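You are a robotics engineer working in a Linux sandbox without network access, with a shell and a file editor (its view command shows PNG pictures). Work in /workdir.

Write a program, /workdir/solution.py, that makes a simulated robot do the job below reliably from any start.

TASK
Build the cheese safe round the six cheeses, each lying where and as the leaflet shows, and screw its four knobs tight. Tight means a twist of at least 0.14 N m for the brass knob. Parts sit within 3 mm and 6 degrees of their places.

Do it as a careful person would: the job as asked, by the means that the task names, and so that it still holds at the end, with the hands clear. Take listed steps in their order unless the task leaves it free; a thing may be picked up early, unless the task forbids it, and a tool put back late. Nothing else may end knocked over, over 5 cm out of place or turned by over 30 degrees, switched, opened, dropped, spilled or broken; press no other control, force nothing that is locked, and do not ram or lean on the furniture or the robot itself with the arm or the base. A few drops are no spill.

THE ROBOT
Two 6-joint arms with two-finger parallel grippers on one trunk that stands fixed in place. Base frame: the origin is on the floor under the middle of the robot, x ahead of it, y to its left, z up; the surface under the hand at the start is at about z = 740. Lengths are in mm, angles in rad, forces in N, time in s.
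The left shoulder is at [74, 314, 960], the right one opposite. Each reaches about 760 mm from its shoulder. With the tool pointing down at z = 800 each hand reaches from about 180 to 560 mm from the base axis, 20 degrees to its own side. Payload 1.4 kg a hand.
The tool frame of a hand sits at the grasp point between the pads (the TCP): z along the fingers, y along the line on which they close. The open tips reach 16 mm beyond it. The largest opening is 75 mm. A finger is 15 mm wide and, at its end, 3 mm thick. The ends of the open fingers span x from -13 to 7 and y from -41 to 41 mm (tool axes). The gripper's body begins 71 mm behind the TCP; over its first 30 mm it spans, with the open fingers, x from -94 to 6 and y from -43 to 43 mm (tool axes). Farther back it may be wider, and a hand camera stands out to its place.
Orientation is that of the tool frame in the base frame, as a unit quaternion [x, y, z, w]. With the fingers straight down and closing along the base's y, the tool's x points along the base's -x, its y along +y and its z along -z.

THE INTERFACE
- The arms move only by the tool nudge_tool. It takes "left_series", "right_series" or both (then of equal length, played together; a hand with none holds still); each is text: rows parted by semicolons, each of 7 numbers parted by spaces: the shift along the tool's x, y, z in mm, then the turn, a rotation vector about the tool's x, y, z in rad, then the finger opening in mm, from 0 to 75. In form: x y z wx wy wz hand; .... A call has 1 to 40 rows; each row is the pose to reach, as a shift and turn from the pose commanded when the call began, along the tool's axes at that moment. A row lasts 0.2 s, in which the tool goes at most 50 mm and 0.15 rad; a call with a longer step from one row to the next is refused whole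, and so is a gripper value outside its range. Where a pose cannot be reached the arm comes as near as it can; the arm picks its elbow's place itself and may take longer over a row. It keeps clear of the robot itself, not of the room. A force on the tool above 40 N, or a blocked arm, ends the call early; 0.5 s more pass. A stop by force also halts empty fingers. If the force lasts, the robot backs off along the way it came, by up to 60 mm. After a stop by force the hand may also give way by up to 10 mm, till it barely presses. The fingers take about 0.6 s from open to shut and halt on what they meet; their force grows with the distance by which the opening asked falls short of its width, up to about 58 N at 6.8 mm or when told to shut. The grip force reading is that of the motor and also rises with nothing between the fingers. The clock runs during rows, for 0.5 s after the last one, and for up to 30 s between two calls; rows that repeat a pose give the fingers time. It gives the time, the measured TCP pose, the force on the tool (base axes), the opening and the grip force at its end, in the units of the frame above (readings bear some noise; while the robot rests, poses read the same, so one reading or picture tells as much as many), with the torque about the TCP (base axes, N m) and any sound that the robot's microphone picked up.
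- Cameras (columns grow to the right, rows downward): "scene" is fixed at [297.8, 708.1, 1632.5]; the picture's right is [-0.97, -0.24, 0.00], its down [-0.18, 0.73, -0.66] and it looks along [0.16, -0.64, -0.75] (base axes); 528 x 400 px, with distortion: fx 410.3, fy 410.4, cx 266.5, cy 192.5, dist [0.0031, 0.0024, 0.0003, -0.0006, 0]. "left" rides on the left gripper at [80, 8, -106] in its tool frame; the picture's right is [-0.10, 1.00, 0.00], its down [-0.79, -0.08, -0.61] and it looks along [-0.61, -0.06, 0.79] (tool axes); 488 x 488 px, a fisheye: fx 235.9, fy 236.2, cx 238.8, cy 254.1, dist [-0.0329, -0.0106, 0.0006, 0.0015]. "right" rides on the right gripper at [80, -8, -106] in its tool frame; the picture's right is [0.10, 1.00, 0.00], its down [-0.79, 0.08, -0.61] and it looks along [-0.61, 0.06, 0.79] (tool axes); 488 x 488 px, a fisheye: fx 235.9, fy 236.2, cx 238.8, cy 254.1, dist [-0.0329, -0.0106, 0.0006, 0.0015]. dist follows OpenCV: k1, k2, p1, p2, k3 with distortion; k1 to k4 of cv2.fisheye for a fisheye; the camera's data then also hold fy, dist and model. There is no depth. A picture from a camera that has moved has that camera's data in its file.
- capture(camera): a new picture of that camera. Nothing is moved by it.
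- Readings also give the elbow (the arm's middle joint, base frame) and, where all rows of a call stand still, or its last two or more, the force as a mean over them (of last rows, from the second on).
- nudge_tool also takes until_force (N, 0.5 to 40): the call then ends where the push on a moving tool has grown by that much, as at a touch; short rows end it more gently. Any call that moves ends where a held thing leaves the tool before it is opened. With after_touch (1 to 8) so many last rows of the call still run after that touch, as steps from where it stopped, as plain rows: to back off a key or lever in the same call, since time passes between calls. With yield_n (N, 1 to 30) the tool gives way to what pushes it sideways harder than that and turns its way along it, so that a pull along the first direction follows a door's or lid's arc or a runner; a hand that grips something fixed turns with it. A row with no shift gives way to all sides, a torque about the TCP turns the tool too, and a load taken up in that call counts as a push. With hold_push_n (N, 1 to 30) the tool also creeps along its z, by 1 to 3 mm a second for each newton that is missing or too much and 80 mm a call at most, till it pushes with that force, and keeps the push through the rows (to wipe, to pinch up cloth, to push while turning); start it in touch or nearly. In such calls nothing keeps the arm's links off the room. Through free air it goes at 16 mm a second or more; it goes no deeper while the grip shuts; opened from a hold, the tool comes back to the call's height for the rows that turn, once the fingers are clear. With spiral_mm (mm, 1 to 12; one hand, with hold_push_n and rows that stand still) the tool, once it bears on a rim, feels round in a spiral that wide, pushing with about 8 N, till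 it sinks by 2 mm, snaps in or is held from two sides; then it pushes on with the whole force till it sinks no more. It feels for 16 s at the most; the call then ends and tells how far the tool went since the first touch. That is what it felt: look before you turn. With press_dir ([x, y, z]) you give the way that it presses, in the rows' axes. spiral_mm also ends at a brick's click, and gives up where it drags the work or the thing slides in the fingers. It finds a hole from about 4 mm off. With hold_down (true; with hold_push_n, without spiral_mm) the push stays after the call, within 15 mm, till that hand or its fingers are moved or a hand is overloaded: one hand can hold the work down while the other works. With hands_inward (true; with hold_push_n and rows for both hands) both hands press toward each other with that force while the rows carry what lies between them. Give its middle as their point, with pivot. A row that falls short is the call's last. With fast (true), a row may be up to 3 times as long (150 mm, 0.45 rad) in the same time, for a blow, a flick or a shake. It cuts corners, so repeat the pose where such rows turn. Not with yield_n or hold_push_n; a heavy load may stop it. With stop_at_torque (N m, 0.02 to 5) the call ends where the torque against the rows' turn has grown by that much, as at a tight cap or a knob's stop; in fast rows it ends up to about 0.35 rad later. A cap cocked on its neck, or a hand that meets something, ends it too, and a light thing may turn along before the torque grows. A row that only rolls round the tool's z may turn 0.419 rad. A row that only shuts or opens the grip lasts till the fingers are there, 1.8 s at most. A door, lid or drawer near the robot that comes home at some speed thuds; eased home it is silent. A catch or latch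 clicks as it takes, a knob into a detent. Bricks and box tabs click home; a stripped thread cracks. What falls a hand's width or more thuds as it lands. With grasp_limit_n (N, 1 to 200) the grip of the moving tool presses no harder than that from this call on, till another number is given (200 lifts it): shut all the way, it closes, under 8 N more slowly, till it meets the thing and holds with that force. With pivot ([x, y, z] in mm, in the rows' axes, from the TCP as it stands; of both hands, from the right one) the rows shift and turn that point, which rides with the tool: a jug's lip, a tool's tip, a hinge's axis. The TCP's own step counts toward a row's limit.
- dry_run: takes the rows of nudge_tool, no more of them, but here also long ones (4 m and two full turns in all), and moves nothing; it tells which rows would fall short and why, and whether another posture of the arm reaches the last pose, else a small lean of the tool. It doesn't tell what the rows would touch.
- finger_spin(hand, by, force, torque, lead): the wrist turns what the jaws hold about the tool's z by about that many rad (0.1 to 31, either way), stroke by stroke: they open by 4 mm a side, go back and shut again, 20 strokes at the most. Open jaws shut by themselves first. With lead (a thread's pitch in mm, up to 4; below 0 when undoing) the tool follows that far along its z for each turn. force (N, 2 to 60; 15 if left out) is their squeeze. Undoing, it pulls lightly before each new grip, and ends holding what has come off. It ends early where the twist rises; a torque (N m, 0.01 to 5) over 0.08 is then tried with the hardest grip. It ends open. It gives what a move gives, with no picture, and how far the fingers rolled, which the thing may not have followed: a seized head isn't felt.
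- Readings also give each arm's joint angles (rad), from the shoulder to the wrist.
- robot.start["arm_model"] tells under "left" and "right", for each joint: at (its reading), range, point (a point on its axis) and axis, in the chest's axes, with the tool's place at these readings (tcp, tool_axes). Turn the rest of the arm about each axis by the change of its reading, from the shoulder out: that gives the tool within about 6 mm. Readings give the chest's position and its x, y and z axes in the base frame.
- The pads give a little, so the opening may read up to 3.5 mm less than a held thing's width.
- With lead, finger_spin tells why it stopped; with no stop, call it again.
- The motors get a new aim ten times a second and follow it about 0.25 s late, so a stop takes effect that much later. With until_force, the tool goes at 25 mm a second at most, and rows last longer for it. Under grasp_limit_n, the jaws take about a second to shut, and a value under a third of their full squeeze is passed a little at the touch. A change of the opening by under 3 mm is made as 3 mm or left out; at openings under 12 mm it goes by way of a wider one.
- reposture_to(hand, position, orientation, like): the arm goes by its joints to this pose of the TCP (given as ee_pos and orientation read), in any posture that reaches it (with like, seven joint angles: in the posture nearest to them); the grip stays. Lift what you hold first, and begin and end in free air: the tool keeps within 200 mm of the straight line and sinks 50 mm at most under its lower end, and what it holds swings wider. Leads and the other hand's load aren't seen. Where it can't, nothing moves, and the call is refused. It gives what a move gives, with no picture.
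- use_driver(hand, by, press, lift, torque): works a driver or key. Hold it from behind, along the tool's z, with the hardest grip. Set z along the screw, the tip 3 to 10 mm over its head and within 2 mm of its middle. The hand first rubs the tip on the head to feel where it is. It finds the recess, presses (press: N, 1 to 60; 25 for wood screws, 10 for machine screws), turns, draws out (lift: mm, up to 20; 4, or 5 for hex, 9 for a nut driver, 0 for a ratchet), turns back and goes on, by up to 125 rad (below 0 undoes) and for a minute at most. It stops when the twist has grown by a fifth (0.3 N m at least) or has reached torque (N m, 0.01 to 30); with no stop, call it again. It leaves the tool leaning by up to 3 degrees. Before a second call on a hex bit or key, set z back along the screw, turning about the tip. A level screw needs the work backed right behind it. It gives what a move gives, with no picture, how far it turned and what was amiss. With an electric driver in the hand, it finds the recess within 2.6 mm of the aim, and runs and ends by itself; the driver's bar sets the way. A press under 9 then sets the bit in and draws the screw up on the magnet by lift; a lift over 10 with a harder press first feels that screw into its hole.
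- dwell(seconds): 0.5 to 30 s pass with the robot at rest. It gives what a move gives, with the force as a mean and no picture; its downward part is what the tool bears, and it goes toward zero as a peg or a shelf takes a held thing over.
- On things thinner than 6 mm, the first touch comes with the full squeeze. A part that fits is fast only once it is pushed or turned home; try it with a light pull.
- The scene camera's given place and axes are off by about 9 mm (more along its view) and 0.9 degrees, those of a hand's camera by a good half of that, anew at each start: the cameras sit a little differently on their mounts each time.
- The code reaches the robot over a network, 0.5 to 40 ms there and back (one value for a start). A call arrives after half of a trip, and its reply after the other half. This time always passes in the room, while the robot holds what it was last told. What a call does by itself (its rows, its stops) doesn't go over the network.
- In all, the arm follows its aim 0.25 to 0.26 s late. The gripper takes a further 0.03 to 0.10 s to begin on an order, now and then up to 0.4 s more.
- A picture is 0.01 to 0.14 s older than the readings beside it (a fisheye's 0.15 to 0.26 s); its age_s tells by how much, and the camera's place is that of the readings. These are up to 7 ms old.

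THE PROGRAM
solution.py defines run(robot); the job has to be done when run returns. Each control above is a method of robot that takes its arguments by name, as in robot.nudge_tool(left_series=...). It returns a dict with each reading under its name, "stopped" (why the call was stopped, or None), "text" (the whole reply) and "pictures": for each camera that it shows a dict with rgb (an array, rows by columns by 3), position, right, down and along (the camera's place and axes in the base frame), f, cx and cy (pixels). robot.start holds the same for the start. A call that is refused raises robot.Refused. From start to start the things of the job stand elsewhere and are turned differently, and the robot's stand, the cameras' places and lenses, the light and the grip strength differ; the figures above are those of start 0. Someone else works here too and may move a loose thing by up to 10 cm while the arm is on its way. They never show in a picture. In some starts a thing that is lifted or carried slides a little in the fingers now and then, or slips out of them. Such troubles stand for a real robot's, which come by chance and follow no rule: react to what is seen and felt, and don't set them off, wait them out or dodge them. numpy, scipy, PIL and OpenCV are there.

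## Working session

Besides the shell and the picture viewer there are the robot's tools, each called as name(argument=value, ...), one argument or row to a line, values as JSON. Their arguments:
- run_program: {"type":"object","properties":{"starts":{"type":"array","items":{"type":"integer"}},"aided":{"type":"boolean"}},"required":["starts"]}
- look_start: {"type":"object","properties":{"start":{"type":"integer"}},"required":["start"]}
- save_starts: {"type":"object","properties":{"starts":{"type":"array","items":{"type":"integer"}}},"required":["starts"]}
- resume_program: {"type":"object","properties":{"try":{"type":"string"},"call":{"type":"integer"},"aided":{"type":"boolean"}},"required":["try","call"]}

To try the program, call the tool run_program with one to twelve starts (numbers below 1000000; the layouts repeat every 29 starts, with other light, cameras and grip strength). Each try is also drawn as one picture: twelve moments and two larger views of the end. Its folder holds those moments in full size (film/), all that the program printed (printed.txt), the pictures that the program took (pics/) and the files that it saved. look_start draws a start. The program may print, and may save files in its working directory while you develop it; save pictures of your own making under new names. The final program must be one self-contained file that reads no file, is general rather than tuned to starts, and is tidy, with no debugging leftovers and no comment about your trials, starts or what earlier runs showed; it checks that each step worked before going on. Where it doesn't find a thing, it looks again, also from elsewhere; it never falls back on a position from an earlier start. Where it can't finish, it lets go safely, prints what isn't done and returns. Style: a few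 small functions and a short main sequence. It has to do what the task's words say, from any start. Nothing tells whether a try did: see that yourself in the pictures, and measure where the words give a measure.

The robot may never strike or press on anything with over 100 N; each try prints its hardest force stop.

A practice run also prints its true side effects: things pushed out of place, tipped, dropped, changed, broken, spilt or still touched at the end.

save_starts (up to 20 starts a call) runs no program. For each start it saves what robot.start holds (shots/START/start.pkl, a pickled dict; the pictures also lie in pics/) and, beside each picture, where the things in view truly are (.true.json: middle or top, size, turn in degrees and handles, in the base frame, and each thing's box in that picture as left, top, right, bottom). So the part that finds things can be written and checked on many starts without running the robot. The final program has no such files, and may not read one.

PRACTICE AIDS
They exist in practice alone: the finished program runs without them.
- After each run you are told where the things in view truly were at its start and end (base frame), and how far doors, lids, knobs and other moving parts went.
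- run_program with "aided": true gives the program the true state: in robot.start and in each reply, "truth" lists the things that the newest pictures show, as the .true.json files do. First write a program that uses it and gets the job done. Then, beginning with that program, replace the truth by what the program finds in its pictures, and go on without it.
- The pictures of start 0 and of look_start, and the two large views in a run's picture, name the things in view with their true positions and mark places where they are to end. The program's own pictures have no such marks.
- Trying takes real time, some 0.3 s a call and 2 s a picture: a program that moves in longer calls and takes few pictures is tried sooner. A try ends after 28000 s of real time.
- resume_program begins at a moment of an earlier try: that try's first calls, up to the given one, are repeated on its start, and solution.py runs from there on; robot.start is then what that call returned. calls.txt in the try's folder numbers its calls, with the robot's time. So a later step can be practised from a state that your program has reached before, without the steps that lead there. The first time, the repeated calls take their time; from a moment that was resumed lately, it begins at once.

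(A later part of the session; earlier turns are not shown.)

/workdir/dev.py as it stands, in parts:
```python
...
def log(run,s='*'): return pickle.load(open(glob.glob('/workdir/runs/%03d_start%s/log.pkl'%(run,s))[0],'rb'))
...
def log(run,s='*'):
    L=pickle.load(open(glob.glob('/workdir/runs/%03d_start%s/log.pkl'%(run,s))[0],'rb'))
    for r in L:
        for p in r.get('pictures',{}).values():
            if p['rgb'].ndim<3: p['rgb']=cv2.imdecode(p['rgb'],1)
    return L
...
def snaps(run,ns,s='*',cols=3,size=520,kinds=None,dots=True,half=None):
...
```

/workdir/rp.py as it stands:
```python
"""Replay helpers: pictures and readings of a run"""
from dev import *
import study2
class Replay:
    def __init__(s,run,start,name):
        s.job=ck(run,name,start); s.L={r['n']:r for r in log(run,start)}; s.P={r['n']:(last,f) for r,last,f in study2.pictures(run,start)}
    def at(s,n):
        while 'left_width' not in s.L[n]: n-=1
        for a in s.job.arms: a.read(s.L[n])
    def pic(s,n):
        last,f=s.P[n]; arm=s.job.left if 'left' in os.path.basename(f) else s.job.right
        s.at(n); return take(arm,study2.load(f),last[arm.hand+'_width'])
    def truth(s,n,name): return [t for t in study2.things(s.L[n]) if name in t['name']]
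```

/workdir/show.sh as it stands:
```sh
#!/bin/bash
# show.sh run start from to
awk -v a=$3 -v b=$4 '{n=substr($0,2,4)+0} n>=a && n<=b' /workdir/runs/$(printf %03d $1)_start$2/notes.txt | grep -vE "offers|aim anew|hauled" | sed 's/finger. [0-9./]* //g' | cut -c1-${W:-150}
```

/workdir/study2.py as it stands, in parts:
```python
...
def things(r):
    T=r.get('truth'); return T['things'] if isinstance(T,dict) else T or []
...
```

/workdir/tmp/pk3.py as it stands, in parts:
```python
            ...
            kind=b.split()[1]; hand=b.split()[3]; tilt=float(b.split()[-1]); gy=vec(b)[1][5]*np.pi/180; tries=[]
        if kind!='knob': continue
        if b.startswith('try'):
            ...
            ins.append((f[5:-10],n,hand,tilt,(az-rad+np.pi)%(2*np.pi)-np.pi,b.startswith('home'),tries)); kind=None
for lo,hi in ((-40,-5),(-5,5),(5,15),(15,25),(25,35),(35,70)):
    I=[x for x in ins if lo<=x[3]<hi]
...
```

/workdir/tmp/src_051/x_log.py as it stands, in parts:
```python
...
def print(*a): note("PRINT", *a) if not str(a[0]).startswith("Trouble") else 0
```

View /workdir/tmp/m.png

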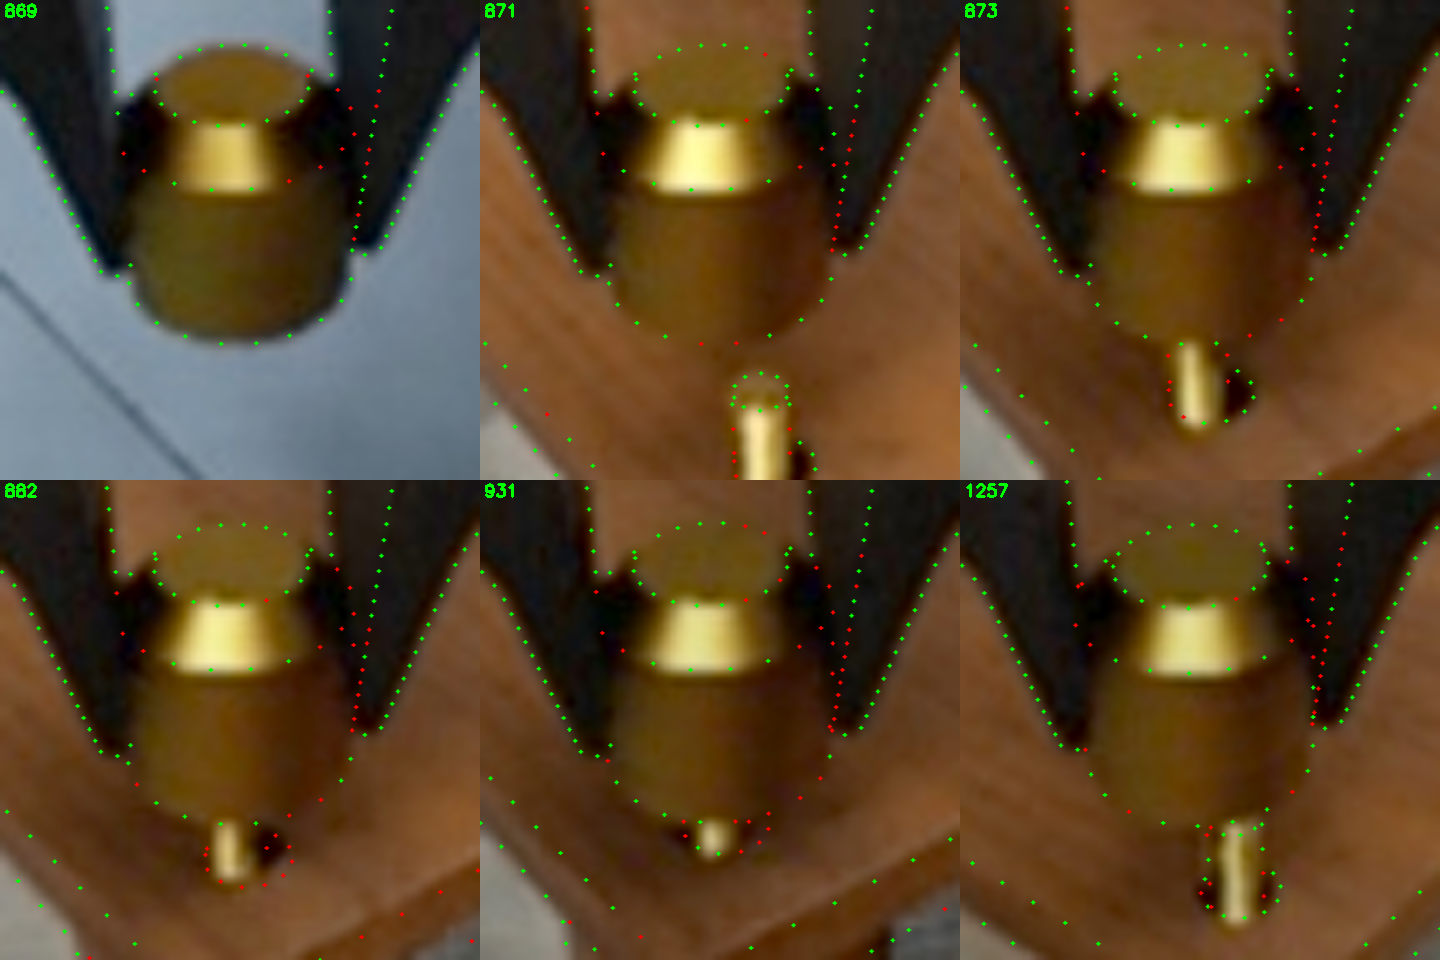

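```bash
cd /workdir && export OMP_NUM_THREADS=1 && for k in post short long roof; do echo == $k; sed "s/kind!='knob'/kind!='$k'/; s/((-40,-5),(-5,5),(5,15),(15,25),(25,35),(35,70))/((-40,25),(25,70))/" tmp/pk3.py > tmp/pk4.py; python tmp/pk4.py 48 50 51 53 | cut -c1-200; done; W=130 ./show.sh 53 146 566 666 | grep -v "step\|touch" | cut -c1-130
```

```text
== post
-40 25 100 tries [1, 1, 1, 1, 1, 1, 1, 1, 1, 1, 1, 1, 1, 1] first 1.00 final uv mean [ 0.39 -0.15] sd [0.44 0.33]
25 70 68 tries [7, 5, 4, 3, 3, 2, 2, 2, 2, 1, 1, 1, 1, 1] first 0.87 final uv mean [0.29 0.02] sd [0.63 0.37]
048_start12 598 r 30 64 True -0.3,-0.3 0.3,0.8 0.9,-0.7 0.3,-0.5 => [-1.19 -0.42] z1 15.8
048_start19 567 r 30 62 True 4.2,-0.8 -0.2,1.9 2.7,-0.7 1.3,-0.4 1.4,1.3 0.2,2.0 -1.0,0.4 => [-1.13  0.32] z1 17.9
050_start23 485 l 30 46 True -0.2,0.3 0.3,-0.2 1.6,0.1 0.2,0.8 -0.9,1.4 => [-0.3   1.04] z1 14.9
== short
-40 25 22 tries [23, 2, 2, 2, 1, 1, 1, 1, 1, 1, 1, 1, 1, 1] first 0.82 final uv mean [ 0.67 -0.13] sd [1.58 0.41]
25 70 66 tries [3, 2, 2, 2, 2, 1, 1, 1, 1, 1, 1, 1, 1, 1] first 0.92 final uv mean [ 0.32 -0.13] sd [2.35 0.67]
050_start27 959 r 20 10 True -3.1,-1.2 -2.3,-1.8 -1.4,-2.5 -0.4,0.7 -0.7,0.1 1.3,-0.3 1.3,0.7 0.2,0.9 -1.3,1.3 => [-1.43  0.64] z1 109.3
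== long
-40 25 5 tries [1, 1, 1, 1, 1] first 1.00 final uv mean [0.37 0.21] sd [0.2  0.51]
25 70 73 tries [3, 2, 1, 1, 1, 1, 1, 1, 1, 1, 1, 1, 1, 1] first 0.97 final uv mean [ 0.01 -0.18] sd [0.68 0.53]
== roof
-40 25 19 tries [1, 1, 1, 1, 1, 1, 1, 1, 1, 1, 1, 1, 1, 1] first 1.00 final uv mean [-0.28  0.35] sd [0.58 1.16]
25 70 13 tries [1, 1, 1, 1, 1, 1, 1, 1, 1, 1, 1, 1, 1] first 1.00 final uv mean [-0.16 -0.21] sd [0.93 0.93]
[ 567   952]   see left 0.63: short 0.66/62 base 0.69/87 shelf 0.63/287 pyramid 0.14/31 white 0.17/26 yellow 0.33/27 heart 0.45/70
[ 567   952]   left at [-1.  -0.1 -0.3  0.2  0.   0.2]
[ 567   952] CHECKPOINT short567
[ 567   952] PICK short 3.24 left tilt 49.82 w 8 [568.2 188.6] 0.19 -> [469.  -57.9 764.5  -0.   -0.1 -89.1] 0.27 50.09
[ 569   957]   see left 0.77: short 0.79/104 panel rack 0.80/141 long 0.77/183 long 0.71/106  
[ 569   957]   moved [-1.   0.5 -0.1  0.  -0.2 -0. ]
[ 573   962]   at grasp [ 0.3 -0.6 -0.2 -0.   0.1 -0.2] lag [-0.07  0.12 -0.93]
[ 574   964]   grip 7.3 31.4 [0.93 0.21 0.26]
[ 577   967]   see left 0.76: panel rack 0.82/132 long 0.74/181 long 0.72/99  
[ 578   967]   see left 0.70: short 0.72/106  
[ 578   967]   in hand [-1.72 -0.23  1.37  0.05 -0.16  0.22] lag [ 0.49 -0.78  1.28] 7.3 30.8
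[ 580   971]   see left 0.64: short 0.74/102 WIDE8 0.62 
[ 580   971]   see left 0.62: base 0.45/26 shelf 0.66/132 pyramid 0.22/21 yellow 0.39/29 heart 0.60/80 log 0.62/80 square 0.79/66 
[ 580   971] trouble the short has slid too far in the fingers
[ 584   977]   see left 0.72: short 0.75/102  
[ 584   977]   see left 0.62: base 0.57/8 shelf 0.63/150 yellow 0.39/11 heart 0.57/53 log 0.59/68 square 0.73/96 post 0.60/65 post
[ 584   977] trouble the short has slid too far in the fingers
[ 585   978] TROUBLE the short has slid too far in the fingers
[ 586   979] PUT DOWN short [594. -46. 740.   0.   0. -60.]
[ 588   984]   see left 0.78: short 0.80/106  
[ 606  1005]   down [ 2.5  0.5 -0.5  0.  -0.5  0.2] lag [-0.62  0.07 -5.79]
[ 609  1007]   see left 0.79: short 0.81/112  
[ 609  1007]   left at [-5.2  0.8  0.  -0.  -0.   0. ]
[ 611  1010]   see left 0.56: base 0.79/113 pyramid 0.18/22 white 0.17/21 yellow 0.31/28  
[ 611  1010]   see left 0.64: shelf 0.65/331  
[ 611  1010]   see left 0.57: heart 0.59/61  
[ 611  1010]   see left 0.66: log 0.68/81  
[ 611  1010]   see left 0.73: square 0.75/97  
[ 611  1010]   see left 0.69: post 0.72/68  
[ 611  1010]   see left 0.63: post 0.65/105  
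[ 611  1010]   see left 0.65: post 0.67/138  
[ 611  1010]   see left 0.62: post 0.63/129  
[ 611  1010]   see left 0.66: short 0.68/80  
[ 613  1014]   see left 0.80: base 0.81/157  
[ 613  1014]   see left 0.73: shelf 0.74/247  
[ 613  1014]   see left 0.58: heart 0.61/74  
[ 613  1014]   see left 0.57: log 0.59/58  
[ 613  1014]   see left 0.70: square 0.73/69  
[ 613  1014]   see left 0.74: post 0.76/111  
[ 613  1014]   see left 0.68: post 0.69/128  
[ 613  1014]   see left 0.65: post 0.67/114  
[ 613  1014]   see left 0.71: post 0.73/134  
[ 613  1014]   see left 0.75: short 0.77/120  
[ 613  1014]   inspected shelf [   1.4   -0.  -179.8] 1.44 0.73
[ 613  1014]   inspected heart [-49.8  -0.4   0.2] 2.2 0.58
[ 613  1014]   inspected log [   1.4   -1.1 -178.9] 1.83 0.66
[ 613  1014]   inspected square [52.6 -1.  90.3] 1.48 0.73
[ 613  1014]   inspected post [100.1 -75.   90.5] 0.31 0.74
[ 613  1014]   inspected post [-100.   -74.8    0.4] 0.25 0.68
[ 613  1014]   inspected post [100.3  75.  179.7] 0.32 0.65
[ 613  1014]   inspected post [-100.6   75.6  -90.6] 0.88 0.71
[ 613  1014]   inspected short [-101.     2.8  -89.9] 2.97 0.75
[ 613  1014] CHECKPOINT short613
[ 613  1014] PICK short 3.21 left tilt 50.02 w 8 [593.8 -43. ] 0.04 -> [469.  -58.1 764.4  -0.1  -0.1 -89.1] 0.27 50.09
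[ 615  1019]   see left 0.83: short 0.85/112  
[ 615  1019]   moved [-2.7  0.1  0.  -0.1  0.1  0.1]
[ 619  1024]   at grasp [ 2.5 -0.1  0.7  0.1  0.1 -0.1] lag [ 0.02 -0.85 -3.61]
[ 620  1026]   grip 7.3 31.4 [-0.08 -1.35 -2.42]
[ 623  1029]   see left 0.66: short 0.68/105  
[ 623  1029]   in hand [-2.43 -0.32  2.55 -0.05  0.25  0.39] lag [ 0.12 -2.32  1.09] 7.3 31.2
[ 625  1033]   see left 0.69: short 0.79/99 WIDE8 0.67 
[ 625  1033]   see left 0.62: base 0.43/26 shelf 0.63/123 pyramid 0.20/18 yellow 0.37/25 heart 0.60/80 log 0.62/80 square 0.80/64 
[ 625  1033]   over [ -9.8 -17.6 122.7  -0.2   4.8  -0.1]
[ 628  1037]   see left 0.78: short 0.81/92  
[ 628  1037]   see left 0.61: base 0.56/19 shelf 0.63/116 pyramid 0.11/7 yellow 0.26/6 heart 0.59/53 log 0.56/64 square 0.72/97 po
[ 631  1041]   try 0 0 [  0.7   0.2 113.1  -0.1  -0.2   0.1]
[ 637  1046]   see left 0.79: short 0.82/86  
[ 637  1046]   see left 0.62: base 0.62/17 shelf 0.64/115 pyramid 0.11/9 yellow 0.28/11 heart 0.62/55 log 0.59/68 square 0.71/97 p
[ 637  1046]    -> [  0.   -1.2 104.1  -0.2  -0.2  -0.1] [ 0.61 -1.76 -0.  ]
[ 639  1048]   see left 0.77: short 0.80/81  
[ 639  1048]   see left 0.61: base 0.56/22 shelf 0.63/121 pyramid 0.11/8 yellow 0.33/11 heart 0.62/54 log 0.58/68 square 0.68/97 p
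[ 641  1050]   see left 0.77: short 0.79/81  
[ 641  1050]   see left 0.61: base 0.58/20 shelf 0.63/119 pyramid 0.11/6 yellow 0.30/7 heart 0.60/50 log 0.58/65 square 0.69/97 po
[ 641  1050]   home [ 4.7  0.4 97.3  0.2 -1.4 -0.9] [-0.09  2.42 -6.62]
[ 641  1050] trouble the short sticks on its way down
[ 645  1055]   see left 0.70: short 0.72/91  
[ 645  1055]   see left 0.62: shelf 0.62/139 heart 0.44/38 log 0.55/48 square 0.73/96 post 0.66/69 post 0.56/102 post 0.72/7 short
[ 645  1055]   over [ -0.2  15.3 126.5  -0.6   0.2  -0.1]
[ 648  1058]   see left 0.75: short 0.78/86  
[ 648  1058]   see left 0.62: base 0.61/17 shelf 0.62/127 pyramid 0.12/8 heart 0.62/48 log 0.59/61 square 0.72/97 post 0.64/36 pos
[ 651  1062]   try 0 0 [  1.1   0.3 111.6  -0.    0.   -0. ]
[ 656  1067]   see left 0.74: short 0.77/83  
[ 656  1067]   see left 0.63: base 0.62/17 shelf 0.63/114 pyramid 0.09/9 yellow 0.35/11 heart 0.61/50 log 0.59/67 square 0.74/97 p
[ 656  1067]    -> [  0.1  -1.8 103.3  -0.1   0.1  -0.2] [-0.18 -2.91  0.3 ]
[ 658  1068]   see left 0.73: short 0.76/78  
[ 658  1068]   see left 0.61: base 0.53/22 shelf 0.60/122 pyramid 0.09/8 yellow 0.32/14 heart 0.60/52 log 0.57/68 square 0.68/97 p
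[ 660  1070]   see left 0.72: short 0.75/78  
[ 660  1070]   see left 0.61: base 0.58/20 shelf 0.61/119 pyramid 0.11/6 yellow 0.26/7 heart 0.62/50 log 0.58/64 square 0.68/97 po
[ 660  1070]   home [ 3.7  0.3 97.   0.3 -1.3 -0.8] [ 0.12  2.28 -6.47]
[ 660  1070] trouble the short sticks on its way down
[ 662  1074] TROUBLE the short sticks on its way down
[ 663  1075] PUT DOWN short [ 342. -298.  740.   -0.   -0.  -90.]
[ 665  1081]   see left 0.67: short 0.69/89  
```

```bash
cd /workdir && export OMP_NUM_THREADS=1 && W=130 ./show.sh 53 155 690 752 | grep -v "step\|touch\|base 0\|shelf 0" | cut -c1-130; W=130 ./show.sh 53 146 666 760 | grep -E "PICK|over|try|->|home|in hand|WIDE" | head -12;  cat > tmp/t1.py <<'E'
import sys; sys.path.insert(0,'/workdir')
from rp import *
snaps(53,[623,625,637,639,641,660],146,cols=3,size=488,half=243)
L={r['n']:r for r in log(53,146)}
import study2
for n in (623,625,628,637,639,641,660):
    print(n,[(t['name'][:9],t['centre'],t['yaw'],t['foot_top_z']) for t in study2.things(L[n]) if ('short' in t['name'] or 'post' in t['name']) and t['centre'][0]>400])
E
python tmp/t1.py
```

```text
[ 692  1196]   at grasp [ 0.3  0.2 -0.1  0.4 -0.1  0.1] lag [-0.31  0.53  0.72]
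[ 693  1198]   grip 7.4 23.0 [-0.41  0.14  0.31]
[ 696  1201]   see left 0.78: panel rack 0.78/280 short 0.79/143  
[ 697  1201]   see left 0.74: short 0.75/119  
[ 697  1201]   in hand [-1.16  0.22 -0.56  0.32 -0.02 -0.07] lag [-0.81 -0.27  1.34] 7.4 22.9
[ 699  1205]   see left 0.67: short 0.69/122  
[ 699  1205]   over [ -0.2  18.3 124.6  -0.2   0.3  -0.2]
[ 702  1209]   see left 0.63: short 0.64/119  
[ 705  1214]   try 0 0 [  0.7   0.3 113.2   0.3  -0.    0.2]
[ 711  1220]   see left 0.65: short 0.67/110  
[ 711  1220]    -> [ -0.3   0.4 102.4   0.4   0.    0.2] [ 0.11 -0.28  0.43]
[ 713  1223]   see left 0.65: short 0.67/109  
[ 721  1234]   see left 0.65: short 0.80/34 WIDE7 0.40 
[ 721  1234]   home [ 8.6 -2.2 -4.6 -0.5 -4.4  0.7] [-2.28  0.21 -8.22]
[ 721  1234] trouble the short sticks on its way down
[ 725  1245]   see left 0.54: short 0.64/117 WIDE8 0.48 
[ 725  1245]   over [ -5.5  19.1 124.5   1.2   5.3  -0.9]
[ 728  1249]   see left 0.63: short 0.65/115  
[ 731  1254]   try 0 0 [  0.4   0.2 113.8  -0.2  -0.1   0.2]
[ 738  1261]   see left 0.63: short 0.65/110  
[ 738  1261]    -> [  0.2  -0.  102.   -0.    0.1   0.1] [-0.49  1.11  0.33]
[ 740  1264]   see left 0.61: short 0.63/107  
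[ 747  1274]   see left 0.60: short 0.73/42 WIDE3 0.53 
[ 747  1274]   home [ 9.8 -1.  -2.6  0.  -5.5  0.6] [-0.73  0.99 -0.47]
[ 747  1274] trouble the short sticks on its way down
[ 749  1283] TROUBLE the short sticks on its way down
[ 750  1284] PUT DOWN short [321. 227. 740.  -0.  -0. -90.]
[ 752  1290]   see left 0.67: short 0.77/121 WIDE1 0.66 
[ 693  1116] PICK short 3.31 right tilt 30.0 w 8 [ 344.6 -296.1] 0.11 -> [468.8 -58.1 764.4  -0.1  -0.1 -89.1] 0.27 29.91
[ 704  1138]   in hand [ 1.41  0.06  1.42 -0.03  0.22 -0.02] lag [ 0.8  -0.12  2.83] 7.3 28.7
[ 706  1142]   over [  1.7 -16.4 128.1  -0.2   0.   -0. ]
[ 712  1150]   try 0 0 [  0.7  -0.1 112.9   0.   -0.1   0.1]
[ 717  1155]    -> [ -0.    0.1 104.   -0.2  -0.1   0. ] [ 1.35 -0.72  1.96]
[ 726  1167]   home [-0.7 -0.3 -0.8  0.2  0.5  0.2] [ 1.5  -0.24 -2.14]
[ 729  1170] PICK long 2.09 left tilt 29.94 w 8 [599.1 211.8] 0.1 -> [367.6  15.3 764.3  -0.1  -0.    0.9] 0.26 30.02
[ 741  1192]   in hand [-0.05 -0.07  0.02  0.14 -0.24 -0.42] lag [-0.86 -1.95  0.81] 7.3 40.1
[ 743  1197]   over [  1.6  18.5 126.5   0.1  -0.1   0. ]
[ 749  1205]   try 0 0 [ -0.3   0.3 112.8  -0.1  -0.1   0.1]
[ 754  1209]    -> [ -0.1  -0.5 104.   -0.1  -0.    0. ] [-0.12 -1.86  0.86]
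623 [('grooved p', [470.0, 17.0, 822.0], -179.0, [749.0, 896.0]), ('grooved p', [472.0, -132.0, 822.0], 91.0, [749.0, 896.0]), ('short gau', [590.0, -33.0, 838.0], -59.0, [783.0, 892.0])]
625 [('grooved p', [470.0, 17.0, 822.0], -179.0, [749.0, 896.0]), ('grooved p', [472.0, -132.0, 822.0], 91.0, [749.0, 896.0]), ('short gau', [454.0, -54.0, 946.0], -89.0, [892.0, 1000.0])]
628 [('grooved p', [470.0, 17.0, 822.0], -179.0, [749.0, 896.0]), ('grooved p', [472.0, -132.0, 822.0], 91.0, [749.0, 896.0]), ('short gau', [470.0, -58.0, 935.0], -89.0, [876.0, 995.0])]
637 [('grooved p', [470.0, 17.0, 823.0], -179.0, [749.0, 896.0]), ('grooved p', [472.0, -132.0, 823.0], 91.0, [749.0, 896.0]), ('short gau', [471.0, -58.0, 928.0], -89.0, [868.0, 988.0])]
639 [('grooved p', [470.0, 17.0, 822.0], -179.0, [749.0, 896.0]), ('grooved p', [473.0, -134.0, 823.0], 91.0, [749.0, 897.0]), ('short gau', [472.0, -60.0, 922.0], -89.0, [861.0, 982.0])]
641 [('grooved p', [470.0, 17.0, 822.0], -179.0, [749.0, 896.0]), ('grooved p', [473.0, -135.0, 823.0], 91.0, [749.0, 897.0]), ('short gau', [472.0, -62.0, 921.0], -89.0, [860.0, 983.0])]
660 [('grooved p', [470.0, 17.0, 822.0], -179.0, [749.0, 896.0]), ('grooved p', [472.0, -136.0, 823.0], 91.0, [749.0, 897.0]), ('short gau', [473.0, -62.0, 921.0], -89.0, [859.0, 983.0])]
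```

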